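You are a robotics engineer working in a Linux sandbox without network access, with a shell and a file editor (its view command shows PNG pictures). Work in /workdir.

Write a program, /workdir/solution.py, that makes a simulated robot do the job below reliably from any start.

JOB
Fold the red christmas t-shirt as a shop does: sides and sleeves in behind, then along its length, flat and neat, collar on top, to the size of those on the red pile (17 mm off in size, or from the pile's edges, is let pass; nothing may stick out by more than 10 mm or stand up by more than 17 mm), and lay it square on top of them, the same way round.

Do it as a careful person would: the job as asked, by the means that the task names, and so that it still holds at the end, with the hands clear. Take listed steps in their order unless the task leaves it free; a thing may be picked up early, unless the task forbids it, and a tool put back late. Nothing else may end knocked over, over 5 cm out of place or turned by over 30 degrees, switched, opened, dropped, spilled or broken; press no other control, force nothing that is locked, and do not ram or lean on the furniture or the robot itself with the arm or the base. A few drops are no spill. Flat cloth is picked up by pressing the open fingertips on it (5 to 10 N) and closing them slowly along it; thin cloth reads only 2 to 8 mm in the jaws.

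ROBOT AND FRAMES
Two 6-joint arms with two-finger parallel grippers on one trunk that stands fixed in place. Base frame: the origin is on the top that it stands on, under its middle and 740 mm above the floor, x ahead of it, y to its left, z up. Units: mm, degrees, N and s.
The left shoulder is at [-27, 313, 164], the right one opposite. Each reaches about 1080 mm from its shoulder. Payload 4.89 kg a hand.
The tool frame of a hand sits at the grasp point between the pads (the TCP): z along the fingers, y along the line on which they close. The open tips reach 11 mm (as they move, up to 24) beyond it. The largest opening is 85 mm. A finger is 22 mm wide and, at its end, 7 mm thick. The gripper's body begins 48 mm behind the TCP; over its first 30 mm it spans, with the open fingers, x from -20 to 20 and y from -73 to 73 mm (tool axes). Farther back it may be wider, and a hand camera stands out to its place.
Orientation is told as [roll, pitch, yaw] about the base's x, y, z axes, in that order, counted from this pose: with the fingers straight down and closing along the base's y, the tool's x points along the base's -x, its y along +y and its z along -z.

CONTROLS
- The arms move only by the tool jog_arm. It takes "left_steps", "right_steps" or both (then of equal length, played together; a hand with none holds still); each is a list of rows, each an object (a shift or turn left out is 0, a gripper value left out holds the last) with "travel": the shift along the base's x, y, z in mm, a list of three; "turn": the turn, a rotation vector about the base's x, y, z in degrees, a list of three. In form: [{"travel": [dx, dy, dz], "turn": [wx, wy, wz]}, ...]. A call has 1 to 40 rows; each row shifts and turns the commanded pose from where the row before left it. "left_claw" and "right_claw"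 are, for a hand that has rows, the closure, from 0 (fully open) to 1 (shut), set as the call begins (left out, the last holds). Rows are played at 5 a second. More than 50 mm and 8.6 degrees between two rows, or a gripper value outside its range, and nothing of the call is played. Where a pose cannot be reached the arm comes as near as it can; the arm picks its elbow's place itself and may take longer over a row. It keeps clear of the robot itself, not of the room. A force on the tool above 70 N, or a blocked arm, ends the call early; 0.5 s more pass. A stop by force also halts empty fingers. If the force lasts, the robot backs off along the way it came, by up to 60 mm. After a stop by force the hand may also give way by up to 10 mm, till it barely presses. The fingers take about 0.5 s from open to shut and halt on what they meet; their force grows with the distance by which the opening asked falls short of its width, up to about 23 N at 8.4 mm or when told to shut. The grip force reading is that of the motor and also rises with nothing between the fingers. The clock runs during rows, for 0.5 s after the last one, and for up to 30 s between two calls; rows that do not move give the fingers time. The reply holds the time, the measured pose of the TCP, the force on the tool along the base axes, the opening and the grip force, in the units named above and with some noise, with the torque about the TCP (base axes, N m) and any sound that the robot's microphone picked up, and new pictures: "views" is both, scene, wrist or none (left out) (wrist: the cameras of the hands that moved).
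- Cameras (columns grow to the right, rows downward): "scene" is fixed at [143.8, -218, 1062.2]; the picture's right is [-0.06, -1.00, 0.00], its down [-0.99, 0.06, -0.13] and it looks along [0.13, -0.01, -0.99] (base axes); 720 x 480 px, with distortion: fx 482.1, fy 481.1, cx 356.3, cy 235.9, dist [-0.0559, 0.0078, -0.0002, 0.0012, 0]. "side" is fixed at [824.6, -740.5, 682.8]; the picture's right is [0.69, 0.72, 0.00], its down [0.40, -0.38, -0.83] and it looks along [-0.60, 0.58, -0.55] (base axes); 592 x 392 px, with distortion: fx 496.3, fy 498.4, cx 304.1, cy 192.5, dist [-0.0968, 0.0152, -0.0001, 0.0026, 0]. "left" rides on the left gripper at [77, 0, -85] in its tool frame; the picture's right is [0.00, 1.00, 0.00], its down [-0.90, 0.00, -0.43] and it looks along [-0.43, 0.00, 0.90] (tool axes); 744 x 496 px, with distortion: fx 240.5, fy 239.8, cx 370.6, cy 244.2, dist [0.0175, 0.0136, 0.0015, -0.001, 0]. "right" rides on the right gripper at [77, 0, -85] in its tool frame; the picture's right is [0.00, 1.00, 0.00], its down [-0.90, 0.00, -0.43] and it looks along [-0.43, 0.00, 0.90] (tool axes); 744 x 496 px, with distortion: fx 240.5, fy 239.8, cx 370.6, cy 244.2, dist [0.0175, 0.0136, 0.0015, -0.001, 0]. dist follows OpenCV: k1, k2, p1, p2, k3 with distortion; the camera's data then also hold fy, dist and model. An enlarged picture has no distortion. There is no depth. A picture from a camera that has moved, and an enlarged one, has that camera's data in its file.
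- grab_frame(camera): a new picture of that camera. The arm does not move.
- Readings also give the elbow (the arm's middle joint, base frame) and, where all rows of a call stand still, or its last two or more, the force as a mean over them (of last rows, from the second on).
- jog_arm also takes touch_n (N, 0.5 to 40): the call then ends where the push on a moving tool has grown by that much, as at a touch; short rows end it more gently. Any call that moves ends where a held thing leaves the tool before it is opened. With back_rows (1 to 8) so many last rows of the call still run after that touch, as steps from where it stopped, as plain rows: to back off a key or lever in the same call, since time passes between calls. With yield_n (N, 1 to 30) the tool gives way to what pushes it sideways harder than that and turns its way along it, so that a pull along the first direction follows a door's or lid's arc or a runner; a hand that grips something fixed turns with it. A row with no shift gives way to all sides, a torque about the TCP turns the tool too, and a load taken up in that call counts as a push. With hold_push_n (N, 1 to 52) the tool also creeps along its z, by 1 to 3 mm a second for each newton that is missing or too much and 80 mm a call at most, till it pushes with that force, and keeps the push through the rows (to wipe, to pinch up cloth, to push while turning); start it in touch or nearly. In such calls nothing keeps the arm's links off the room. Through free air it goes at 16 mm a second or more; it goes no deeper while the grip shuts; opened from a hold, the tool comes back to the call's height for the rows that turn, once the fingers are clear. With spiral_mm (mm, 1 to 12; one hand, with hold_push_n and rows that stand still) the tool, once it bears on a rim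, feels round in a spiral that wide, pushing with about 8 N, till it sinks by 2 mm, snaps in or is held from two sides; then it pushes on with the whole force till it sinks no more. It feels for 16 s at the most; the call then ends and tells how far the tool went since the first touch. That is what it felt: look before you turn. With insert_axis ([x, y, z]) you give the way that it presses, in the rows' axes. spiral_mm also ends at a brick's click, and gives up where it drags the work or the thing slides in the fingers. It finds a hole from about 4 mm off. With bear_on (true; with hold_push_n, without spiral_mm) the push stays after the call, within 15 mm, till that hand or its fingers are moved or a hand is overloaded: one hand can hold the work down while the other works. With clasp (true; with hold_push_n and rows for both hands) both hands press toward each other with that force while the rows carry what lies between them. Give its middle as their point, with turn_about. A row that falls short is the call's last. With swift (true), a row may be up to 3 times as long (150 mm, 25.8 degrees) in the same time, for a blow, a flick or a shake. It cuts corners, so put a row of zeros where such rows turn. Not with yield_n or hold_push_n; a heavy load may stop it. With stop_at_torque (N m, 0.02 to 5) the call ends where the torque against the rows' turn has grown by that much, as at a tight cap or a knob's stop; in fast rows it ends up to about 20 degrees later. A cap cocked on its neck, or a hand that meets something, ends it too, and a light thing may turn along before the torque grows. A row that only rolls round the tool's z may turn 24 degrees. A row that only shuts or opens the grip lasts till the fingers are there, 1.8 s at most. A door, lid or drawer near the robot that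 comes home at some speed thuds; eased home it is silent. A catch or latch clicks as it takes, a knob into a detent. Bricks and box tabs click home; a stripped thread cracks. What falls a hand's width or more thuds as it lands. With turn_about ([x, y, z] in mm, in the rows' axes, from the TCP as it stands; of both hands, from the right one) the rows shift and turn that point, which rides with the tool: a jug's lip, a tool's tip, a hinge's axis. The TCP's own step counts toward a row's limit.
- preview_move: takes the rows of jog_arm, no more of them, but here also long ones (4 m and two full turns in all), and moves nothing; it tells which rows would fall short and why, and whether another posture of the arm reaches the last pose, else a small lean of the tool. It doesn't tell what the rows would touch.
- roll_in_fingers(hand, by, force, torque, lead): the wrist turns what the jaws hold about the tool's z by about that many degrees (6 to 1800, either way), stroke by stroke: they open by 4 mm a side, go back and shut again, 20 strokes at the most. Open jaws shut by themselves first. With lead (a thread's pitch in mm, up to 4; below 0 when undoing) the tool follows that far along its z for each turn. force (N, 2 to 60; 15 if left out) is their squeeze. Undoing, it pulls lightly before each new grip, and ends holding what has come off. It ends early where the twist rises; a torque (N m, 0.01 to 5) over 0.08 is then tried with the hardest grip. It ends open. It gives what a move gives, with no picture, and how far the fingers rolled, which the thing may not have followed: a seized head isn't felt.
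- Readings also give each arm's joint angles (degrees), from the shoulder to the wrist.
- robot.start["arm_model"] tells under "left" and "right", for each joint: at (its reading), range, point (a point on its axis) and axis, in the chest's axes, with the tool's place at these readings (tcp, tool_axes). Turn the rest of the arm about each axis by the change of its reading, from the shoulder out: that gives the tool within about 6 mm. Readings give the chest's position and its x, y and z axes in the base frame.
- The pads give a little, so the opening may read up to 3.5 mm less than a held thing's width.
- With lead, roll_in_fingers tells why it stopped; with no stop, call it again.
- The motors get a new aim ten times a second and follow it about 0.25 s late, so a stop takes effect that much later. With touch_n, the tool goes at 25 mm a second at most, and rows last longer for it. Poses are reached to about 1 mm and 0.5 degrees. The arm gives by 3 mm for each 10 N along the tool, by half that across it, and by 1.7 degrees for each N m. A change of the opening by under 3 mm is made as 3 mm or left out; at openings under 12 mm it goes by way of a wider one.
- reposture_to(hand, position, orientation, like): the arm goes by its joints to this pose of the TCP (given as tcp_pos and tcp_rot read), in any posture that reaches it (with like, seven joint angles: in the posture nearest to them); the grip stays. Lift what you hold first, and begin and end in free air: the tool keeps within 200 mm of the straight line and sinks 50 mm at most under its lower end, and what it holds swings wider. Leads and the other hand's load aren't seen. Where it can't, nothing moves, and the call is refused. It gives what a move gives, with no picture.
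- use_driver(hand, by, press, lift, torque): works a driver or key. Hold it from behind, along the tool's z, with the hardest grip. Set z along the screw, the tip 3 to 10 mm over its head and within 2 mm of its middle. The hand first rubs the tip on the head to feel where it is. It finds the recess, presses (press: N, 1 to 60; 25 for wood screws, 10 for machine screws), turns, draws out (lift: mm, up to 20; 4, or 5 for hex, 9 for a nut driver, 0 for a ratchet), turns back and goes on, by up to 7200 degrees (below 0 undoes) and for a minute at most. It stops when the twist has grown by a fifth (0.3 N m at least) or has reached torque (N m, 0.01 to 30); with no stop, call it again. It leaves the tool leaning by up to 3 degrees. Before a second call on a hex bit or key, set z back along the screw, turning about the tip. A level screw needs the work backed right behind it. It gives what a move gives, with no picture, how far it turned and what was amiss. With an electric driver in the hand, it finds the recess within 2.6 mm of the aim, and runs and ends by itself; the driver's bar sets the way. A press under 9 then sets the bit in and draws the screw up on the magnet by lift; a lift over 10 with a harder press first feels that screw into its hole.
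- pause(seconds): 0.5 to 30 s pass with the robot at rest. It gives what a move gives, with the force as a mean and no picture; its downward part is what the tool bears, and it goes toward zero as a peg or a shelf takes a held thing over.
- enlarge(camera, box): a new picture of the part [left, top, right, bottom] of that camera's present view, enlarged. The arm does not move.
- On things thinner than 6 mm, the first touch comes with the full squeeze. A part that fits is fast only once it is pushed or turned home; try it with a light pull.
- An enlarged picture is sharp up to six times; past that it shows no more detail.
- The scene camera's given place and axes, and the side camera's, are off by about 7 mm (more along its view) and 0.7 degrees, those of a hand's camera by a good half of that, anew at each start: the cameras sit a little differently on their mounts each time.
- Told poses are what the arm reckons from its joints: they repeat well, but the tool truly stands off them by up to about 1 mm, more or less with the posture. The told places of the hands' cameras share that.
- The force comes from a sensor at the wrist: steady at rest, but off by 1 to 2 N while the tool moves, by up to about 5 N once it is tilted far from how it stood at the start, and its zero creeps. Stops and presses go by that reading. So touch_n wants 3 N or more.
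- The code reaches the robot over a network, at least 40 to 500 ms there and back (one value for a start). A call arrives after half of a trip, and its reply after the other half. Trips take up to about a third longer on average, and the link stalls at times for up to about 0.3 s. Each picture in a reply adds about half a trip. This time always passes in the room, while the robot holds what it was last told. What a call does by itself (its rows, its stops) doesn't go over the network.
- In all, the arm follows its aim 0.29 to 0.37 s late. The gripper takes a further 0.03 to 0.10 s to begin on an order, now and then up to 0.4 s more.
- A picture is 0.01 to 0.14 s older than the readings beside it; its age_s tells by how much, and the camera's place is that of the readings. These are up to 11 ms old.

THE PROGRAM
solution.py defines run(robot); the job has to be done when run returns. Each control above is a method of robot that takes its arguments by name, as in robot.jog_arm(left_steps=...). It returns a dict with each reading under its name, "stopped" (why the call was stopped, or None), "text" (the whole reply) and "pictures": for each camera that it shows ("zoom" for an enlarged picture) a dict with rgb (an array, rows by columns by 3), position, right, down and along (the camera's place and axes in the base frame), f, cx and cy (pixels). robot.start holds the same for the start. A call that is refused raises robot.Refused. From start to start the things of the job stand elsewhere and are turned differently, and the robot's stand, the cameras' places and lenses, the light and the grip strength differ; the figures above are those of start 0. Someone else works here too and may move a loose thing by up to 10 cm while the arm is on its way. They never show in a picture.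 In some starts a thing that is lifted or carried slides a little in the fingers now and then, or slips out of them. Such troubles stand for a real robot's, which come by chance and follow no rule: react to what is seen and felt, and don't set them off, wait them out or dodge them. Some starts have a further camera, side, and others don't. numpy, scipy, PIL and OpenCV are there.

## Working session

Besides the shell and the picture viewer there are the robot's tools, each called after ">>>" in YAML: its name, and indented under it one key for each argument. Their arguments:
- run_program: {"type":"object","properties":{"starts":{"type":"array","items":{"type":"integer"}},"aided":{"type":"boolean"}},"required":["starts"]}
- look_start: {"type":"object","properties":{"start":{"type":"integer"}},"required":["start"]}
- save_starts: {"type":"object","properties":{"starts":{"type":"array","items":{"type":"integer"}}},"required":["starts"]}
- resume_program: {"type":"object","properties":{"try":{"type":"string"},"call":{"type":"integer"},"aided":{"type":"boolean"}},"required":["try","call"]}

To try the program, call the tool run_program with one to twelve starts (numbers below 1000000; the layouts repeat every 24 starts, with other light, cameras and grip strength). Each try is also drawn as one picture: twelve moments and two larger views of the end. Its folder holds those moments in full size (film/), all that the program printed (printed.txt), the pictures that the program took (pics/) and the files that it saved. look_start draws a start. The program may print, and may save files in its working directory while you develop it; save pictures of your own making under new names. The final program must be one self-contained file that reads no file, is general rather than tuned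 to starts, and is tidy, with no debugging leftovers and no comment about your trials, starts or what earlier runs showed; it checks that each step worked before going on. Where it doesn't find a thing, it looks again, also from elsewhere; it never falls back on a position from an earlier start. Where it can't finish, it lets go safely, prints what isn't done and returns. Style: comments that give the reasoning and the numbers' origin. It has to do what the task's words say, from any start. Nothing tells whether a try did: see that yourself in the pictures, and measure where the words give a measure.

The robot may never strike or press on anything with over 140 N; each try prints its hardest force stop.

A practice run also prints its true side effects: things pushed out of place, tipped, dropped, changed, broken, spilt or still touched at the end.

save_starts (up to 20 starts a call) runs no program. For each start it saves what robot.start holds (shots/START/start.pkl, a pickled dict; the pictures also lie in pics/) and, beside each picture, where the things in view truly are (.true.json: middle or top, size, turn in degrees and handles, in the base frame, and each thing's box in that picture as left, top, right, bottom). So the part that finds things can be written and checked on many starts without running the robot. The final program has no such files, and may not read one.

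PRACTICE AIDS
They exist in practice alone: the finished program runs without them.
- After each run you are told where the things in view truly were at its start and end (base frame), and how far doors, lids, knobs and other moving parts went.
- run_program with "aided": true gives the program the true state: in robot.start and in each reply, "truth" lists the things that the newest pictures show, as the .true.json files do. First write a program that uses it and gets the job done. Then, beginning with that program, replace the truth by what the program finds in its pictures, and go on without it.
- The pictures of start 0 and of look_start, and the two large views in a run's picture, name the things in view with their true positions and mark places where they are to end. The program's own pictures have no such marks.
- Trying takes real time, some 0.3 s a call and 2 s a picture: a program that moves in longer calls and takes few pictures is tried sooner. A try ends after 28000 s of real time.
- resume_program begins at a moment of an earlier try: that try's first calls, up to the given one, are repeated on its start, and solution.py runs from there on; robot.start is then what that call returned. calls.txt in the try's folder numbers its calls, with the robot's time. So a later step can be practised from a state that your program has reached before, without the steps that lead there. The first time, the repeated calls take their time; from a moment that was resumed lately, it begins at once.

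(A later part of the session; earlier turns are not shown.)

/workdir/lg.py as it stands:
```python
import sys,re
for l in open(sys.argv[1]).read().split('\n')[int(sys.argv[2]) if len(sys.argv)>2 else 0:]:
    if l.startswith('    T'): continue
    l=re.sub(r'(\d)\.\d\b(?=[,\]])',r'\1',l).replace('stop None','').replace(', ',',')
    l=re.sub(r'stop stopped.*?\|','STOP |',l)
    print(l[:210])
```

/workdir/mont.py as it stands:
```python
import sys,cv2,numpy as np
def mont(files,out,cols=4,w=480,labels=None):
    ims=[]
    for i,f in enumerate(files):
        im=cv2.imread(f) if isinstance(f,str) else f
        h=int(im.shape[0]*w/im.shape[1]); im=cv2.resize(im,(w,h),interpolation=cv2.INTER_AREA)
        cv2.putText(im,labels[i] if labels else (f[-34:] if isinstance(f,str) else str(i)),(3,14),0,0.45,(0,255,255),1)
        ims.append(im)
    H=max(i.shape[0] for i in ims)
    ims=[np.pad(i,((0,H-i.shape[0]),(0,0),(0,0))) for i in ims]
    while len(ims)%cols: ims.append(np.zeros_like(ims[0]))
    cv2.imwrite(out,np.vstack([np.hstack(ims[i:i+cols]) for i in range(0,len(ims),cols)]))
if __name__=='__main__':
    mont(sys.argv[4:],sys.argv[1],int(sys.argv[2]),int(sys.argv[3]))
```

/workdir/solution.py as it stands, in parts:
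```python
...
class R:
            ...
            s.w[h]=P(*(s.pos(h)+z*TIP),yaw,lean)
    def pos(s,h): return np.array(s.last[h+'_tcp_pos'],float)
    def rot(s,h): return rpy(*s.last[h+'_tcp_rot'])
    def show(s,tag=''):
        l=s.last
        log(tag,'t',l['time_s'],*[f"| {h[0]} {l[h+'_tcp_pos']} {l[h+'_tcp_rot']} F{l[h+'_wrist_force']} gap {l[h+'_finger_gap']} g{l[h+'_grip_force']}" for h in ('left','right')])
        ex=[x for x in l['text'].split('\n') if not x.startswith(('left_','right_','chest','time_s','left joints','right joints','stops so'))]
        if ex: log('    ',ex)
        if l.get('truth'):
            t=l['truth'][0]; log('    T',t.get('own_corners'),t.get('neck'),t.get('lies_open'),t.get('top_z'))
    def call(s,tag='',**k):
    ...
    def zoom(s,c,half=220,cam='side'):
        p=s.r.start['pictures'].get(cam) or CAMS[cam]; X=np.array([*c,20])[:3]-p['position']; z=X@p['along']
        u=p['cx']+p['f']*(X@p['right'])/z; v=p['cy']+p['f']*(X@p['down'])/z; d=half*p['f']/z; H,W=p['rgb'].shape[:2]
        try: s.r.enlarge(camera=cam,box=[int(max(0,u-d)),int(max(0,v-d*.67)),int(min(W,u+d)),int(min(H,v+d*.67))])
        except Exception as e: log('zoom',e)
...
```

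View /workdir/v/m.png

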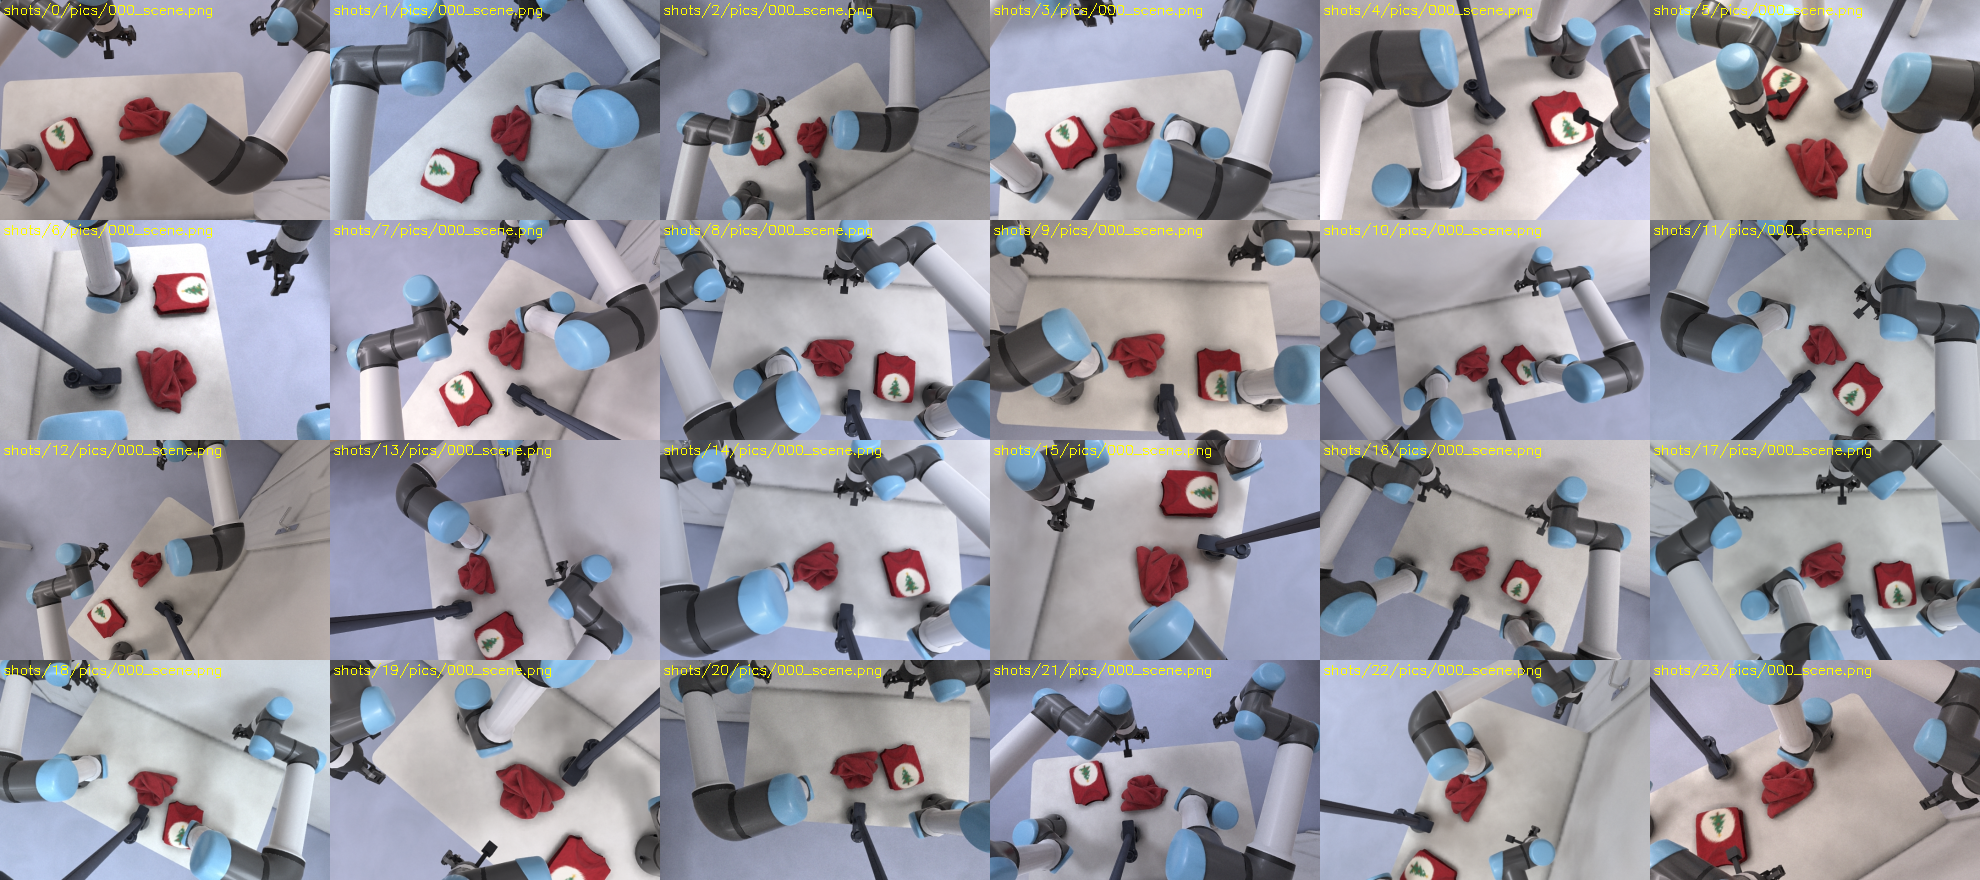

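```bash
cd /workdir && cat > lib2.py <<'E'
import numpy as np, cv2, time, pickle, os, traceback
from scipy.spatial.transform import Rotation as Rot
from scipy import ndimage as ndi
START=int(os.getcwd().split('start')[-1]) if 'start' in os.getcwd() else 0
LAY=START%24; VAR=START//24
WALL={16:655,20:665,8:640,13:545}.get(LAY,2000 if LAY in (0,1,2,3,4,6,7,12,19,21) else 560)
BASE={'left':np.array([60.,420]),'right':np.array([60.,-420])}
OTHER={'left':'right','right':'left'}
def log(*a):
    with open('log.txt','a') as f: print(*a,file=f)
def unit(v): return np.asarray(v,float)/np.linalg.norm(v)
def dirv(a): return np.array([np.cos(np.radians(a)),np.sin(np.radians(a))])
def ang(v): return np.degrees(np.arctan2(v[1],v[0]))
def wrap(a): return (a+180)%360-180
def rpy(r,p,y): return Rot.from_euler('xyz',[r,p,y],degrees=True)
def ori(yaw,lean=(0,0)): return Rot.from_rotvec([-lean[1],lean[0],0],degrees=True)*Rot.from_euler('z',yaw,degrees=True)
def tool_z(o): return o.apply([0,0,-1])
TIP=24
def P(x,y,z,yaw,lean=(0,0)): return np.array([x,y,z,yaw,*lean],float)
def pose(h,w):
    lean=w[4:6].copy(); d=unit(w[:2]-BASE[h])
    for i in range(90):
        o=ori(w[3],lean); W=w[:3]-tool_z(o)*(242+TIP)
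        if W[0]>WALL-85: lean=lean-[1,0]
        elif np.linalg.norm(W[:2]-BASE[h])<272: lean=lean+d
        else: break
    return w[:3]-tool_z(o)*TIP,o
def proj(p,X):
    X=np.asarray(X,float)-p['position']
    z=X@p['along']; z=np.where(z<1,1,z); x=X@p['right']/z; y=X@p['down']/z
    k1,k2,p1,p2,k3=p.get('dist',np.zeros(5)); r2=np.minimum(x*x+y*y,6); d=1+k1*r2+k2*r2*r2+k3*r2**3
    xd=x*d+2*p1*x*y+p2*(r2+2*x*x); yd=y*d+p1*(r2+2*y*y)+2*p2*x*y
    return np.stack([p['f']*xd+p['cx'],p.get('fy',p['f'])*yd+p['cy']],-1)
S=1.5; X1,Y1=700,700
GX,GY=np.meshgrid(np.arange(X1,-200,-S),np.arange(Y1,-700,-S),indexing='ij')
def ortho(p,z=0):
    uv=proj(p,np.stack([GX,GY,np.full_like(GX,z)],-1)).astype(np.float32)
    return cv2.remap(p['rgb'],uv[...,0],uv[...,1],cv2.INTER_LINEAR)
def redmask(im):
    f=cv2.GaussianBlur(im.astype(np.float32),(0,0),1); r,g,b=f[...,0],f[...,1],f[...,2]
    return (r-np.maximum(g,b))/(r+8)>.3
def blob(p,near,z=3,name=None):
    im=ortho(p,z); m=ndi.binary_fill_holes(ndi.binary_opening(redmask(im)))
    lab,n=ndi.label(m); d=np.hypot(GX-near[0],GY-near[1]); d[~m]=1e9; m=lab==lab.flat[d.argmin()]
    c=max(cv2.findContours(m.astype(np.uint8),0,1)[0],key=len)[:,0]
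    C=np.stack([X1-c[:,1]*S,Y1-c[:,0]*S],-1)
    if name:
        cx,cy=c.mean(0).astype(int); im=np.pad(im,((250,250),(250,250),(0,0)))
        cv2.imwrite(name+'.png',im[cy+40:cy+460,cx+40:cx+460,::-1])
    return C
def rect(C,hint):
    """centre, axis nearest hint, (length, width)"""
    (c,sz,a)=cv2.minAreaRect(C.astype(np.float32)); e=max((dirv(a+k*90) for k in range(4)),key=lambda v:v@hint); n=np.array([-e[1],e[0]])
    return np.array(c),e,(np.ptp(C@e),np.ptp(C@n))
class Stop(Exception): pass
class R:
    def __init__(s,robot):
        s.r=robot; s.last=robot.start; s.w={}
        for h in BASE: s.sync(h)
    def sync(s,h):
        o=s.rot(h); z=tool_z(o); t=np.degrees(np.arccos(min(1,-z[2]))); lean=-unit(z[:2]+1e-9)*t
        yaw=(ori(0,lean).inv()*o).as_rotvec(degrees=True)[2]
        if h in s.w: yaw=s.w[h][3]+wrap(yaw-s.w[h][3])
        s.w[h]=P(*(s.pos(h)+z*TIP),yaw,lean)
    def pos(s,h): return np.array(s.last[h+'_tcp_pos'],float)
    def rot(s,h): return rpy(*s.last[h+'_tcp_rot'])
    def gap(s,h): return s.last[h+'_finger_gap']
    def show(s,tag=''):
        l=s.last; I=lambda v:str([int(round(x)) for x in v]).replace(' ','')
        log(tag,'t',l['time_s'],*[f"| {h[0]} {I(l[h+'_tcp_pos'])} {I(l[h+'_tcp_rot'])} F{I(l[h+'_wrist_force'])} gap {l[h+'_finger_gap']} g{l[h+'_grip_force']:.0f}" for h in ('left','right')],'top',l['truth'][0].get('top_z') if l.get('truth') else '')
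        ex=[x for x in l['text'].split('\n') if not x.startswith(('left_','right_','chest','time_s','left joints','right joints','stops so','picture'))]
        if ex: log('    ',str(ex)[:300])
        if l.get('truth'):
            t=l['truth'][0]; log('    T',t.get('own_corners'),t.get('neck'),t.get('lies_open'),t.get('top_z'))
    def call(s,tag='',**k):
        s.last=s.r.jog_arm(**k); s.show(tag); return s.last
    def path(s,left=None,right=None,v=45,w=8,still=0,tag='',**k):
        G={h:g for h,g in (('left',left),('right',right)) if g is not None}
        cur={h:(s.pos(h),s.rot(h)) for h in G}; rows={h:[] for h in G}
        for i in range(len(next(iter(G.values())))):
            n=1
            while True:
                new={};ok=True
                for h,g in G.items():
                    c=cur[h];rr=[]
                    for j in range(1,n+1):
                        q=pose(h,s.w[h]+(g[i]-s.w[h])*j/n)
                        dp=q[0]-c[0]; dr=(q[1]*c[1].inv()).as_rotvec(degrees=True); c=q
                        if np.linalg.norm(dp)>v or np.linalg.norm(dr)>w: ok=False
                        rr.append({'travel':dp.tolist(),'turn':dr.tolist()})
                    new[h]=(rr,c)
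                if ok or n>80: break
                n+=1
            for h in G: rows[h]+=new[h][0]; cur[h]=new[h][1]; s.w[h]=G[h][i].copy()
        for h in G: rows[h]+=[{}]*still
        N=len(rows[h]); views=k.pop('views',None)
        for a in range(0,N,40):
            kk=dict(k)
            if views and a+40>=N: kk['views']=views
            s.call(tag,**{h+'_steps':rows[h][a:a+40] for h in G},**kk)
            if s.last['stopped']:
                if 'touch_n' not in k: raise Stop(s.last['stopped'])
                break
        for h in G:
            if (s.rot(h)*cur[h][1].inv()).magnitude()>.05: s.sync(h)
            s.w[h][:3]=s.pos(h)+tool_z(s.rot(h))*TIP
        return s.last
    def T(s):
        t=s.last['truth'][0]; return np.array(t['own_corners'])[:,:2],np.array(t['neck'])[:2]
    def up(s,h,dz): return s.w[h]+[0,0,dz,0,0,0]
    def pinch(s,left=None,right=None,op=40,z=-1.,views=None):
        """each: (xy, yaw[, lean])"""
        G={h:(*g,(0,0))[:3] for h,g in (('left',left),('right',right)) if g is not None}
        s.path(**{h:[P(*g[0],zz,g[1],g[2]) for zz in (80,z+10,z+2,z)] for h,g in G.items()},**{h+'_claw':1-op/85 for h in G},tag='down',**({'views':views} if views else {}))
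        s.call('shut',**{h+'_steps':[{'travel':[0,0,1]}]*2 for h in G},**{h+'_claw':1 for h in G},**({'views':views} if views else {}))
        for h in G: s.w[h][2]+=2
    def release(s,*hs,op=25,**k):
        s.call('open',**{h+'_steps':[{}] for h in hs},**{h+'_claw':1-op/85 for h in hs},**k)
    def zoom(s,c,half=220,cam='side',name=None):
        p=s.r.start['pictures'].get(cam)
        if p is None: return
        X=np.array([*c,20])[:3]-p['position']; z=X@p['along']
        u=p['cx']+p['f']*(X@p['right'])/z; v=p['cy']+p['f']*(X@p['down'])/z; d=half*p['f']/z; H,W=p['rgb'].shape[:2]
        try:
            q=s.r.enlarge(camera=cam,box=[int(max(0,u-d)),int(max(0,v-d*.67)),int(min(W,u+d)),int(min(H,v+d*.67))])
            if name: cv2.imwrite(name+'.png',q['pictures']['zoom']['rgb'][:,:,::-1])
        except Exception as e: log('zoom',str(e)[:100])
    def look(s,h,x,y,z=330,yaw=0,park=True):
        o=OTHER[h]; sg=1 if o=='left' else -1; G={h:[s.up(h,70),P(x,y,z,yaw,15*dirv(yaw))]}
        if park: G[o]=[s.up(o,70),P(400,sg*450,300,s.w[o][3])]
        s.path(**G,tag='look')
        s.call(**{h+'_steps':[{}]*2,h+'_claw':0},views='wrist')
        return s.last['pictures'][h]
def run(robot):
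    t0=time.time()
    try: job(R(robot))
    except Exception as e: log(traceback.format_exc()[-900:]); print('EXC',str(e)[:150])
    log('real',time.time()-t0)
E
cat > e8.py <<'E'
def tips(r):
    t=r.r.start['truth'][0]
    c=np.array(t['centre'][:2]); n=np.array(t['neck'][:2])
    a=np.arctan2(*(n-c)[::-1])-np.arctan2(113,21)
    M=np.array([[np.cos(a),-np.sin(a)],[np.sin(a),np.cos(a)]])
    return c+M@(np.array([220,235])-[227,110]),c+M@(np.array([300,18])-[227,110]),np.degrees(a)
def generic(r):
    p1,p2,ya=tips(r)
    r.pinch(right=(p2,ya+90),op=50,z=1)
    r.path(right=[r.up('right',100),P(380,100,620,90)],right_claw=1,still=3,tag='hang'); r.zoom((380,100,300),450,name='g1')
    r.path(right=[P(380,100,500,90),P(380,50,430,90),P(380,-50,340,90),P(380,-150,300,90)],tag='tail')
    p=r.look('left',440,150,300,park=False)
    C=blob(p,(380,50),name='g2'); C=C[C[:,1]>-50]
    C4,N=r.T(); k=C[C[:,1].argmax()]; log('tail',k,C4)
    q=C[np.linalg.norm(C-k,axis=1)<60]; d=unit(q.mean(0)-k)
    g=k+d*[10,18][VAR%2]
    r.pinch(left=(g,wrap(ang(d)+90+90)%180-90 if VAR%2==0 else -90+wrap(ang(d)+90)),op=40,views='wrist')
    r.path(left=[r.up('left',100),P(300,330,400,-90)],right=[r.up('right',0),P(300,-100,400,90)],left_claw=1,tag='lift')
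    r.path(left=[P(300,400,400,-90)],right=[P(300,-170,400,90)],v=8,touch_n=3,tag='stretch'); r.zoom((300,100,300),450,name='g3')
    a,b=r.w['left'][1]-8,r.w['right'][1]+8; log('span',a-b+16)
    W=[(480,380),(470,300),(380,200),(270,70),(230,12)]
    r.path(left=[P(x,a,z,-90) for x,z in W],right=[P(x,b,z,90) for x,z in W],tag='lay'); r.zoom((380,100),350,name='g4')
    r.release('left','right')
    p=r.look('left',480,100,380); blob(p,(350,100),name='g5')
def job(r):
    if VAR>=8 or LAY!=16: return generic(r)
    var=VAR
    p1,p2,ya=tips(r)
    r.pinch((p1,ya-90),(p2,ya+90),op=50,z=1)
    W=[(250,430),(140,400),(150,335),(300,245),(450,65)]
    r.path(left=[P(x,220,z,-90) for x,z in W]+[P(540,240,10,-90)],right=[P(x,-55,z,90) for x,z in W]+[P(490,-36,10,90,(10,0))],left_claw=1,right_claw=1,tag='lay1')
    r.release('left','right')
    r.path(left=[r.up('left',60)],right=[r.up('right',60)],views='scene')
    C,N=r.T()
    op=[40,40,30,30,50,50,40,30][var]; ins=[8,8,6,6,8,8,14,10][var]; lean=[35,0,35,0,35,0,35,35][var]
    e=unit(C[1]-C[0]); d=np.array([e[1],-e[0]]); th=ang(d)
    r.path(left=[P(260,50,100,th)],right=[P(500,-50,100,th+180)])
    r.pinch((C[0]+e*ins+d*16,th),(C[3]+e*(ins+5)-d*12,th+180),op=op)
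    r.path(left=[r.up('left',150),P(500,270,470,-90)],right=[r.up('right',150),P(500,0,500,90)],left_claw=1,right_claw=1,tag='lift')
    r.path(left=[P(500,300,470,-90)],right=[P(500,-60,510,90)],v=6,touch_n=3,tag='stretch'); r.zoom((500,130,300),350,name='a1')
    a,b=r.w['left'][1]-4,r.w['right'][1]+4
    xf=230; lh=70-ins-op/2+10; ls=153-ins-op/2+5
    L=[P(560,a,420,-90),P(540,a,330,-90),P(400,a,200,-90),P(xf+40,a,70,-90)]
    Q=[P(560,b,470,90),P(520,b,385,90),P(370,b,255,90),P(xf-10,b,130,90)]
    for al in (135,100,65,35,0):
        s_,c_=np.sin(np.radians(al)),np.cos(np.radians(al)); k=(1-al/135)*lean
        L.append(P(xf+lh*c_-10*(1-al/135),a,10+lh*s_*.9,-90,(k,0))); Q.append(P(xf+ls*c_-10*(1-al/135),b,10+ls*s_*.9,90,(k,0)))
    r.path(left=L,right=Q,tag='lay2')
    r.release('left','right')
    r.path(left=[r.w['left']+[30,0,8,0,0,0]],right=[r.w['right']+[30,0,8,0,0,0]],v=15)
    p=r.look('left',480,80); B=blob(p,(350,80),name='a2')
    C,N=r.T()
    r.pinch((C[1]+[-ins,-16],-90),(C[2]+[-ins-5,12],90),op=op)
    xf=np.median([B[abs(B[:,1]-y)<8][:,0].min() for y in (0,60,120,180,240)]); log('xf',xf)
    x2=xf+185; L=[];Q=[]; a,b=r.w['left'][1],r.w['right'][1]
    lh=C[1][0]-x2-ins-op/2+10; ls=C[2][0]-x2-ins-op/2+5
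    for al in (25,55,90,125,155,180):
        s_,c_=np.sin(np.radians(al)),np.cos(np.radians(al)); k=-al/180*lean*.7
        L.append(P(x2+lh*c_+10*al/180,a,10+lh*s_*.85,-90,(k,0))); Q.append(P(x2+ls*c_+10*al/180,b,12+ls*s_*.85,90,(k,0)))
    r.path(left=L,right=Q,tag='fold2',left_claw=1,right_claw=1)
    r.release('left','right')
    r.path(left=[r.w['left']+[-30,0,8,0,0,0]],right=[r.w['right']+[-30,0,8,0,0,0]],v=15)
    p=r.look('left',430,80,280); B=blob(p,(330,80),name='a3'); r.zoom((330,80),name='a4')
    c,e,sz=rect(B,np.array([0,1])); log('strip',c,e,sz); n=np.array([e[1],-e[0]]); th=ang(e)-90
    hem=c+e*(sz[0]/2); F=c-e*(sz[0]/2-222); Lh=sz[0]-222-12
    arc=lambda off,yaw:[P(*(F+e*Lh*np.cos(np.radians(al))+e*8*al/180+n*off),14+min(Lh*np.sin(np.radians(al))*.8,100),yaw,-e*al/180*20) for al in (20,45,70,90,110,135,160,180)]
    if var%2==0:
        r.path(left=[P(*(hem-n*62),120,th)],right=[P(*(hem+n*62),120,th+180)])
        r.pinch((hem-n*62-e*10,th),(hem+n*62-e*10,th+180),op=40,z=0)
        r.path(left=arc(-62,th),right=arc(62,th+180),left_claw=1,right_claw=1,tag='hemover'); r.release('left','right')
        r.path(left=[r.w['left']+[*(-30*e),8,0,0,0]],right=[r.w['right']+[*(-30*e),8,0,0,0]],v=15)
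    else:
        r.pinch((hem-e*10,th),op=40,z=0)
        r.path(left=arc(0,th),left_claw=1,tag='hemover'); r.release('left')
        r.path(left=[r.w['left']+[*(-30*e),8,0,0,0]],v=15)
    p=r.look('left',400,0,250); B=blob(p,(330,0),z=8,name='a5'); r.zoom((330,0),name='a6')
    c,e,sz=rect(B,np.array([0,1])); log('packet',c,e,sz); th=ang(e)-90
    r.pinch((c+e*(sz[0]/2-16),th),op=56,z=2,views='wrist')
    t=[t for t in r.r.start['truth'] if 'folded' in t['name']][0]; cp=dirv(t['yaw']+90); pc=np.array(t['centre'][:2]); y2=th+wrap(ang(cp)-ang(e))
    r.path(left=[P(*(c+e*80),80,th),P(*(c+e*20),200,th),P(*c,300,th),P(*(pc+cp*114),300,y2)],left_claw=1,tag='carry',still=2); r.zoom((*pc,150),300,name='a7')
    Lp=sz[0]-22
    r.path(left=[P(*(pc+cp*(114-Lp*np.sin(np.radians(al)))),50+Lp*np.cos(np.radians(al))*(1-.25*np.sin(np.radians(2*al))),y2) for al in (0,10,25,45,65,80,90)],v=30,tag='place')
    r.release('left',op=40)
    p=r.look('left',pc[0]+60,pc[1],280,park=False); B=blob(p,pc,z=45,name='a8'); r.zoom(pc,name='a9'); log('final',rect(B,cp),pc)
E
cat lib2.py e8.py > solution.py; python3 -c "import solution"
```

```text
(no output)
```

>>> run_program:
  starts: [16,40,64,88,112,136,160,184,208,232,20,44]
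  aided: true

```text
start 16: the program ran to its end; ended at 86 s after 42 calls; force stops 0; side effects: none; picture: runs/010_start16/film.png
truly, at the start (base frame, mm): red christmas t-shirt middle [257.0, 42.0, 26.0], its own corners (two of the hem, then the upper outer ends) [[276.0, 43.0, 1.0], [222.0, 82.0, 1.0], [187.0, 106.0, 5.0], [347.0, 2.0, 1.0]], the middle of its top edge [210.0, 147.0, 1.0], 24% lying open; folded red t-shirt middle [267.0, -276.0, 31.0], turned -99.0 degrees; folded red t-shirt middle [277.0, -279.0, 10.0], turned -101.0 degrees
truly, at the end (base frame, mm): red christmas t-shirt middle [371.0, -161.0, 36.0], its own corners (two of the hem, then the upper outer ends) [[297.0, -180.0, 13.0], [431.0, -162.0, 55.0], [473.0, -118.0, 13.0], [360.0, -192.0, 18.0]], the middle of its top edge [370.0, -82.0, 3.0], 17% lying open; folded red t-shirt middle [267.0, -276.0, 31.0], turned -99.0 degrees; folded red t-shirt middle [277.0, -279.0, 10.0], turned -101.0 degrees

start 40: the program ran to its end; ended at 89 s after 34 calls; force stops 0; side effects: none; picture: runs/010_start40/film.png
truly, at the start (base frame, mm): red christmas t-shirt middle [257.0, 42.0, 26.0], its own corners (two of the hem, then the upper outer ends) [[276.0, 43.0, 1.0], [222.0, 82.0, 1.0], [187.0, 106.0, 5.0], [347.0, 2.0, 1.0]], the middle of its top edge [210.0, 147.0, 1.0], 24% lying open
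truly, at the end (base frame, mm): red christmas t-shirt middle [346.0, 23.0, 17.0], its own corners (two of the hem, then the upper outer ends) [[311.0, -31.0, 40.0], [435.0, 146.0, 31.0], [315.0, -85.0, 25.0], [350.0, -13.0, 24.0]], the middle of its top edge [353.0, -73.0, 2.0], 29% lying open; folded red t-shirt middle [267.0, -276.0, 31.0], turned -99.0 degrees; folded red t-shirt middle [277.0, -279.0, 10.0], turned -101.0 degrees
EXC list index out of range

start 64: the program ran to its end; ended at 90 s after 42 calls; force stops 0; side effects: none; picture: runs/010_start64/film.png
truly, at the start (base frame, mm): red christmas t-shirt middle [257.0, 42.0, 26.0], its own corners (two of the hem, then the upper outer ends) [[276.0, 43.0, 1.0], [222.0, 82.0, 1.0], [187.0, 106.0, 5.0], [347.0, 2.0, 1.0]], the middle of its top edge [210.0, 147.0, 1.0], 24% lying open; folded red t-shirt middle [267.0, -276.0, 31.0], turned -99.0 degrees; folded red t-shirt middle [277.0, -279.0, 10.0], turned -101.0 degrees
truly, at the end (base frame, mm): red christmas t-shirt middle [339.0, -148.0, 31.0], its own corners (two of the hem, then the upper outer ends) [[387.0, -273.0, 46.0], [436.0, -254.0, 7.0], [341.0, -139.0, 1.0], [319.0, -75.0, 9.0]], the middle of its top edge [353.0, -30.0, 5.0], 27% lying open; folded red t-shirt middle [267.0, -276.0, 31.0], turned -99.0 degrees; folded red t-shirt middle [277.0, -279.0, 10.0], turned -101.0 degrees

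start 88: the program ran to its end; ended at 107 s after 41 calls; force stops 0; side effects: none; picture: runs/010_start88/film.png
truly, at the start (base frame, mm): red christmas t-shirt middle [257.0, 42.0, 26.0], its own corners (two of the hem, then the upper outer ends) [[276.0, 43.0, 1.0], [222.0, 82.0, 1.0], [187.0, 106.0, 5.0], [347.0, 2.0, 1.0]], the middle of its top edge [210.0, 147.0, 1.0], 24% lying open; folded red t-shirt middle [267.0, -276.0, 31.0], turned -99.0 degrees; folded red t-shirt middle [277.0, -279.0, 10.0], turned -101.0 degrees
truly, at the end (base frame, mm): red christmas t-shirt middle [327.0, -238.0, 44.0], its own corners (two of the hem, then the upper outer ends) [[190.0, -295.0, 44.0], [219.0, -342.0, 46.0], [462.0, -311.0, 1.0], [377.0, -181.0, 14.0]], the middle of its top edge [377.0, -100.0, 5.0], 38% lying open; folded red t-shirt middle [267.0, -276.0, 31.0], turned -99.0 degrees; folded red t-shirt middle [277.0, -279.0, 10.0], turned -101.0 degrees

start 112: the program ran to its end; ended at 92 s after 42 calls; force stops 0; side effects: none; picture: runs/010_start112/film.png
truly, at the start (base frame, mm): red christmas t-shirt middle [257.0, 42.0, 26.0], its own corners (two of the hem, then the upper outer ends) [[276.0, 43.0, 1.0], [222.0, 82.0, 1.0], [187.0, 106.0, 5.0], [347.0, 2.0, 1.0]], the middle of its top edge [210.0, 147.0, 1.0], 24% lying open; folded red t-shirt middle [267.0, -276.0, 31.0], turned -99.0 degrees; folded red t-shirt middle [277.0, -279.0, 10.0], turned -101.0 degrees
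truly, at the end (base frame, mm): red christmas t-shirt middle [366.0, -141.0, 30.0], its own corners (two of the hem, then the upper outer ends) [[360.0, -247.0, 43.0], [356.0, -237.0, 74.0], [364.0, -109.0, 31.0], [360.0, -133.0, 16.0]], the middle of its top edge [342.0, -133.0, 2.0], 22% lying open; folded red t-shirt middle [267.0, -276.0, 31.0], turned -99.0 degrees; folded red t-shirt middle [277.0, -279.0, 10.0], turned -101.0 degrees

start 136: the program ran to its end; ended at 95 s after 41 calls; force stops 0; side effects: none; picture: runs/010_start136/film.png
truly, at the start (base frame, mm): red christmas t-shirt middle [257.0, 42.0, 26.0], its own corners (two of the hem, then the upper outer ends) [[276.0, 43.0, 1.0], [222.0, 82.0, 1.0], [187.0, 106.0, 5.0], [347.0, 2.0, 1.0]], the middle of its top edge [210.0, 147.0, 1.0], 24% lying open; folded red t-shirt middle [267.0, -276.0, 31.0], turned -99.0 degrees; folded red t-shirt middle [277.0, -279.0, 10.0], turned -101.0 degrees
truly, at the end (base frame, mm): red christmas t-shirt middle [331.0, -257.0, 47.0], its own corners (two of the hem, then the upper outer ends) [[202.0, -314.0, 44.0], [225.0, -325.0, 59.0], [397.0, -230.0, 17.0], [398.0, -201.0, 16.0]], the middle of its top edge [465.0, -235.0, 7.0], 30% lying open; folded red t-shirt middle [267.0, -276.0, 31.0], turned -99.0 degrees; folded red t-shirt middle [277.0, -279.0, 10.0], turned -101.0 degrees

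start 160: the program ran to its end; ended at 103 s after 42 calls; force stops 0; side effects: none; picture: runs/010_start160/film.png
truly, at the start (base frame, mm): red christmas t-shirt middle [257.0, 42.0, 26.0], its own corners (two of the hem, then the upper outer ends) [[276.0, 43.0, 1.0], [222.0, 82.0, 1.0], [187.0, 106.0, 5.0], [347.0, 2.0, 1.0]], the middle of its top edge [210.0, 147.0, 1.0], 24% lying open; folded red t-shirt middle [267.0, -276.0, 31.0], turned -99.0 degrees; folded red t-shirt middle [277.0, -279.0, 10.0], turned -101.0 degrees
truly, at the end (base frame, mm): red christmas t-shirt middle [368.0, -181.0, 49.0], its own corners (two of the hem, then the upper outer ends) [[296.0, -174.0, 22.0], [351.0, -280.0, 70.0], [374.0, -260.0, 47.0], [428.0, -112.0, 1.0]], the middle of its top edge [353.0, -181.0, 6.0], 17% lying open; folded red t-shirt middle [267.0, -276.0, 31.0], turned -99.0 degrees; folded red t-shirt middle [277.0, -279.0, 10.0], turned -101.0 degrees

start 184: the program ran to its end; ended at 101 s after 41 calls; force stops 0; side effects: none; picture: runs/010_start184/film.png
truly, at the start (base frame, mm): red christmas t-shirt middle [257.0, 42.0, 26.0], its own corners (two of the hem, then the upper outer ends) [[276.0, 43.0, 1.0], [222.0, 82.0, 1.0], [187.0, 106.0, 5.0], [347.0, 2.0, 1.0]], the middle of its top edge [210.0, 147.0, 1.0], 24% lying open; folded red t-shirt middle [267.0, -276.0, 31.0], turned -99.0 degrees; folded red t-shirt middle [277.0, -279.0, 10.0], turned -101.0 degrees
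truly, at the end (base frame, mm): red christmas t-shirt middle [338.0, 27.0, 14.0], its own corners (two of the hem, then the upper outer ends) [[311.0, -19.0, 39.0], [434.0, 200.0, 17.0], [317.0, 21.0, 33.0], [336.0, -24.0, 10.0]], the middle of its top edge [351.0, -80.0, 2.0], 31% lying open; folded red t-shirt middle [267.0, -276.0, 31.0], turned -99.0 degrees; folded red t-shirt middle [277.0, -279.0, 10.0], turned -101.0 degrees

start 208: the program ran to its end; ended at 38 s after 17 calls; force stops 0; side effects: none; picture: runs/010_start208/film.png
truly, at the start (base frame, mm): red christmas t-shirt middle [257.0, 42.0, 26.0], its own corners (two of the hem, then the upper outer ends) [[276.0, 43.0, 1.0], [222.0, 82.0, 1.0], [187.0, 106.0, 5.0], [347.0, 2.0, 1.0]], the middle of its top edge [210.0, 147.0, 1.0], 24% lying open; folded red t-shirt middle [267.0, -276.0, 31.0], turned -99.0 degrees; folded red t-shirt middle [277.0, -279.0, 10.0], turned -101.0 degrees
truly, at the end (base frame, mm): red christmas t-shirt middle [299.0, 91.0, 6.0], its own corners (two of the hem, then the upper outer ends) [[460.0, -71.0, 2.0], [486.0, 220.0, 5.0], [228.0, 331.0, 20.0], [233.0, -115.0, 11.0]], the middle of its top edge [319.0, 103.0, 6.0], 66% lying open; folded red t-shirt middle [267.0, -276.0, 31.0], turned -99.0 degrees; folded red t-shirt middle [277.0, -279.0, 10.0], turned -101.0 degrees

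start 232: the program ran to its end; ended at 40 s after 17 calls; force stops 0; side effects: none; picture: runs/010_start232/film.png
truly, at the start (base frame, mm): red christmas t-shirt middle [257.0, 42.0, 26.0], its own corners (two of the hem, then the upper outer ends) [[276.0, 43.0, 1.0], [222.0, 82.0, 1.0], [187.0, 106.0, 5.0], [347.0, 2.0, 1.0]], the middle of its top edge [210.0, 147.0, 1.0], 24% lying open; folded red t-shirt middle [267.0, -276.0, 31.0], turned -99.0 degrees; folded red t-shirt middle [277.0, -279.0, 10.0], turned -101.0 degrees
truly, at the end (base frame, mm): red christmas t-shirt middle [297.0, 94.0, 8.0], its own corners (two of the hem, then the upper outer ends) [[461.0, -64.0, 2.0], [488.0, 227.0, 8.0], [211.0, 344.0, 3.0], [239.0, -114.0, 13.0]], the middle of its top edge [300.0, 114.0, 6.0], 63% lying open; folded red t-shirt middle [267.0, -276.0, 31.0], turned -99.0 degrees; folded red t-shirt middle [277.0, -279.0, 10.0], turned -101.0 degrees

start 20: the program ran to its end; ended at 36 s after 17 calls; force stops 0; side effects: none; picture: runs/010_start20/film.png
truly, at the start (base frame, mm): red christmas t-shirt middle [243.0, 8.0, 26.0], its own corners (two of the hem, then the upper outer ends) [[260.0, 0.0, 1.0], [228.0, 59.0, 1.0], [208.0, 96.0, 5.0], [306.0, -68.0, 1.0]], the middle of its top edge [247.0, 123.0, 1.0], 24% lying open; folded red t-shirt middle [264.0, -224.0, 31.0], turned -70.0 degrees; folded red t-shirt middle [272.0, -215.0, 10.0], turned -72.0 degrees
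truly, at the end (base frame, mm): red christmas t-shirt middle [304.0, 90.0, 7.0], its own corners (two of the hem, then the upper outer ends) [[466.0, -79.0, 2.0], [504.0, 213.0, 3.0], [219.0, 345.0, 5.0], [237.0, -114.0, 16.0]], the middle of its top edge [302.0, 114.0, 6.0], 68% lying open; folded red t-shirt middle [264.0, -224.0, 31.0], turned -70.0 degrees; folded red t-shirt middle [272.0, -215.0, 10.0], turned -72.0 degrees

start 44: the program ran to its end; ended at 42 s after 17 calls; force stops 0; side effects: none; picture: runs/010_start44/film.png
truly, at the start (base frame, mm): red christmas t-shirt middle [243.0, 8.0, 26.0], its own corners (two of the hem, then the upper outer ends) [[260.0, 0.0, 1.0], [228.0, 59.0, 1.0], [208.0, 96.0, 5.0], [306.0, -68.0, 1.0]], the middle of its top edge [247.0, 123.0, 1.0], 24% lying open; folded red t-shirt middle [264.0, -224.0, 31.0], turned -70.0 degrees; folded red t-shirt middle [272.0, -215.0, 10.0], turned -72.0 degrees
truly, at the end (base frame, mm): red christmas t-shirt middle [289.0, 93.0, 6.0], its own corners (two of the hem, then the upper outer ends) [[457.0, -62.0, 2.0], [471.0, 233.0, 3.0], [229.0, 339.0, 11.0], [239.0, -119.0, 8.0]], the middle of its top edge [307.0, 107.0, 6.0], 66% lying open; folded red t-shirt middle [264.0, -224.0, 31.0], turned -70.0 degrees; folded red t-shirt middle [272.0, -215.0, 10.0], turned -72.0 degrees
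```

```bash
cd /workdir && python3 lg.py runs/010_start16/log.txt | cut -c1-190; python3 mont.py v/m.png 8 245 $(for k in a1 a2 a3 a4 a5 a8; do for i in 16 40 64 88 112 136 160 184; do f=runs/010_start$i/$k.png; [ -f $f ] && echo $f || echo runs/010_start$i/a1.png; done; done)
```

```text
down t 4.7 | l [181,141,25] [0,0,-55] F[1,-1,0] gap 50.4 g0 | r [370,9,26] [0,0,125] F[1,0,1] gap 50.4 g0 top 72.0
shut t 6.4 | l [181,141,27] [0,0,-55] F[1,0,0] gap 3.6 g27 | r [370,9,28] [0,0,125] F[-1,0,3] gap 3.9 g26 top 70.0
lay1 t 12.8 | l [540,240,35] [0,0,-90] F[0,-2,0] gap 3.1 g27 | r [494,-37,32] [10,0,90] F[0,0,2] gap 3.9 g27 top 55.0
open t 13.9 | l [540,240,34] [0,0,-90] F[0,0,0] gap 25.2 g0 | r [494,-37,32] [10,0,90] F[0,-1,1] gap 24.7 g0 top 50.0
 t 15.0 | l [540,240,95] [0,0,-90] F[1,0,0] gap 25.2 g0 | r [494,-38,92] [10,0,90] F[0,-1,0] gap 24.7 g0 top 44.0
 t 18.5 | l [260,49,124] [0,0,12] F[1,0,0] gap 25.2 g0 | r [500,-49,124] [0,0,-168] F[0,0,-1] gap 24.7 g0 top 44.0
down t 20.6 | l [264,-44,25] [0,0,11] F[0,0,4] gap 40.8 g1 | r [476,-27,26] [0,0,-169] F[-1,0,8] gap 40.3 g1 top 44.0
shut t 21.8 | l [265,-44,27] [0,0,11] F[1,0,4] gap 2.9 g27 | r [477,-26,27] [0,0,-169] F[1,-1,7] gap 6.5 g11 top 41.0
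lift t 26.0 | l [499,269,494] [0,0,-90] F[1,-8,0] gap 2.9 g28 | r [498,2,521] [0,-1,90] F[0,7,-2] gap 4.7 g27 top 513.0
stretch t 27.2 | l [499,271,495] [0,0,-90] F[1,-6,0] gap 2.9 g27 | r [498,0,522] [0,0,90] F[0,7,-1] gap 4.7 g26 top 515.0
     ["stopped in row 3 (right hand): the force on the tool changed by as much as was asked; the commanded pose now lies on the row's line,as far along as the tool got"]
lay2 t 33.2 | l [287,266,28] [-35,0,-90] F[2,-9,3] gap 2.9 g26 | r [365,4,31] [35,0,90] F[-3,5,6] gap 4.7 g27 top 43.0
open t 34.8 | l [288,267,29] [-35,0,-90] F[1,-2,4] gap 25.2 g0 | r [366,5,32] [35,0,90] F[0,0,5] gap 25.2 g0 top 42.0
 t 36.1 | l [315,267,35] [-35,1,-90] F[1,-2,1] gap 24.7 g0 | r [394,1,37] [35,0,90] F[-1,-1,2] gap 24.7 g0 top 42.0
look t 39.6 | l [486,79,353] [0,15,0] F[0,-1,1] gap 24.7 g0 | r [399,-450,324] [0,0,90] F[1,0,0] gap 24.7 g0 top 42.0
 t 41.0 | l [486,79,353] [0,15,0] F[0,-1,0] gap 85.3 g0 | r [400,-450,324] [0,0,90] F[1,0,0] gap 24.7 g0 top 42.0
down t 45.2 | l [466,218,25] [0,0,-90] F[0,0,6] gap 40.8 g1 | r [492,43,24] [0,0,90] F[0,0,2] gap 40.0 g0 top 42.0
shut t 46.9 | l [467,217,26] [0,0,-90] F[-1,-1,6] gap 2.9 g26 | r [492,43,26] [0,0,90] F[0,0,0] gap 2.9 g27 top 43.0
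xf 263.5
fold2 t 48.8 | l [441,217,31] [25,0,-90] F[1,1,0] gap 2.9 g26 | r [415,42,34] [-25,0,90] F[1,1,0] gap 2.9 g27 top 57.0
open t 49.9 | l [441,218,31] [25,0,-90] F[1,1,2] gap 24.7 g0 | r [415,42,34] [-25,0,90] F[0,1,0] gap 24.7 g0 top 44.0
 t 51.2 | l [411,217,38] [25,0,-90] F[1,2,-1] gap 24.4 g0 | r [385,42,42] [-25,0,90] F[1,1,-2] gap 24.7 g0 top 47.0
look t 54.9 | l [436,81,303] [0,15,0] F[0,-1,1] gap 24.7 g0 | r [400,-449,324] [0,0,90] F[0,0,-1] gap 24.7 g0 top 42.0
 t 56.4 | l [436,81,303] [0,15,0] F[1,-1,1] gap 84.8 g0 | r [400,-449,324] [0,0,90] F[0,-1,0] gap 24.7 g0 top 42.0
strip [366.25  91.  ] [6.123234e-17 1.000000e+00] (np.float64(366.0),np.float64(217.5))
 t 60.8 | l [304,274,144] [0,0,0] F[1,0,1] gap 84.8 g0 | r [428,275,143] [0,0,180] F[0,0,0] gap 24.7 g0 top 42.0
down t 62.5 | l [305,264,26] [0,0,0] F[-1,0,7] gap 40.8 g0 | r [429,264,24] [0,0,-180] F[0,0,1] gap 40.0 g0 top 42.0
shut t 63.6 | l [306,264,28] [0,0,0] F[2,-2,5] gap 3.1 g27 | r [429,264,26] [0,0,-180] F[0,0,0] gap 0.0 g22 top 43.0
hemover t 66.3 | l [303,98,134] [12,0,0] F[0,0,0] gap 3.1 g27 | r [428,85,136] [-12,0,180] F[1,0,0] gap 0.0 g21 top 133.0
     ['left hand out of reach,approached as far as the arm can: row 10 (row 10: the arm would meet the other arm; short by 13.0 mm and 1.0 degrees)']
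open t 67.3 | l [303,99,134] [12,0,0] F[0,0,0] gap 25.2 g0 | r [428,85,136] [-12,0,180] F[1,0,0] gap 24.7 g0 top 45.0
 t 68.6 | l [302,69,143] [12,0,0] F[0,0,0] gap 25.2 g0 | r [428,55,144] [-12,0,180] F[0,0,1] gap 24.7 g0 top 45.0
look t 71.3 | l [373,23,253] [4,10,1] F[0,0,0] gap 25.2 g0 | r [411,-239,279] [-5,0,180] F[0,0,0] gap 24.7 g0 top 45.0
     ['right hand out of reach,approached as far as the arm can: row 10 (row 10: joint 6 at its end (1 is at the shoulder); short by 44.0 mm and 1.0 degrees)']
 t 72.8 | l [373,23,254] [4,10,1] F[0,-1,0] gap 85.3 g0 | r [411,-239,279] [-5,0,180] F[0,0,-1] gap 24.7 g0 top 45.0
packet [347.5440979   56.37689209] [-0.33707261  0.94147865] (np.float64(285.07624936502475),np.float64(225.92000862673717))
down t 75.7 | l [305,175,28] [0,0,20] F[0,-1,7] gap 57.7 g2 | r [411,-239,279] [-5,0,180] F[0,0,0] gap 24.7 g0 top 47.0
shut t 76.8 | l [306,174,32] [0,0,20] F[4,0,14] gap 4.4 g27 | r [411,-239,279] [-5,0,180] F[0,0,0] gap 24.7 g0 top 46.0
carry t 81.3 | l [366,-178,320] [0,0,-60] F[-5,11,2] gap 3.6 g27 | r [412,-240,278] [-6,-1,180] F[4,-9,-2] gap 24.7 g0 top 312.0
     ['left hand out of reach,approached as far as the arm can: row 19 (row 19: the arm would meet the other arm; short by 20.0 mm and 7.0 degrees)']
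place t 82.3 | l [366,-178,320] [0,0,-60] F[-3,10,1] gap 3.6 g27 | r [412,-240,278] [-6,-1,180] F[3,-9,0] gap 24.7 g0 top 311.0
     ['left hand out of reach,approached as far as the arm can: row 1 (row 1: the arm would meet the other arm; short by 24.0 mm and 8.0 degrees)']
open t 83.4 | l [367,-178,320] [0,-1,-60] F[-2,9,1] gap 39.5 g0 | r [412,-240,278] [-7,-1,180] F[3,-9,-1] gap 24.7 g0 top 117.0
look t 84.3 | l [366,-178,346] [0,0,-60] F[-2,6,-2] gap 39.5 g0 | r [412,-239,279] [-6,-1,180] F[3,-7,2] gap 24.7 g0 top 117.0
     ['left hand out of reach,approached as far as the arm can: row 1 (row 1: the arm would meet the other arm; short by 7.0 mm and 0.0 degrees)']
 t 86.2 | l [366,-178,345] [0,0,-60] F[-2,5,-1] gap 85.3 g0 | r [412,-239,279] [-6,-1,180] F[3,-6,2] gap 24.7 g0 top 117.0
final (array([ 307.29821777,-209.70877075]),array([ 0.97971494,-0.20039618]),(np.float64(264.9238301784037),np.float64(296.25243138696123))) [ 267. -276.]
real 518.8114631175995
```

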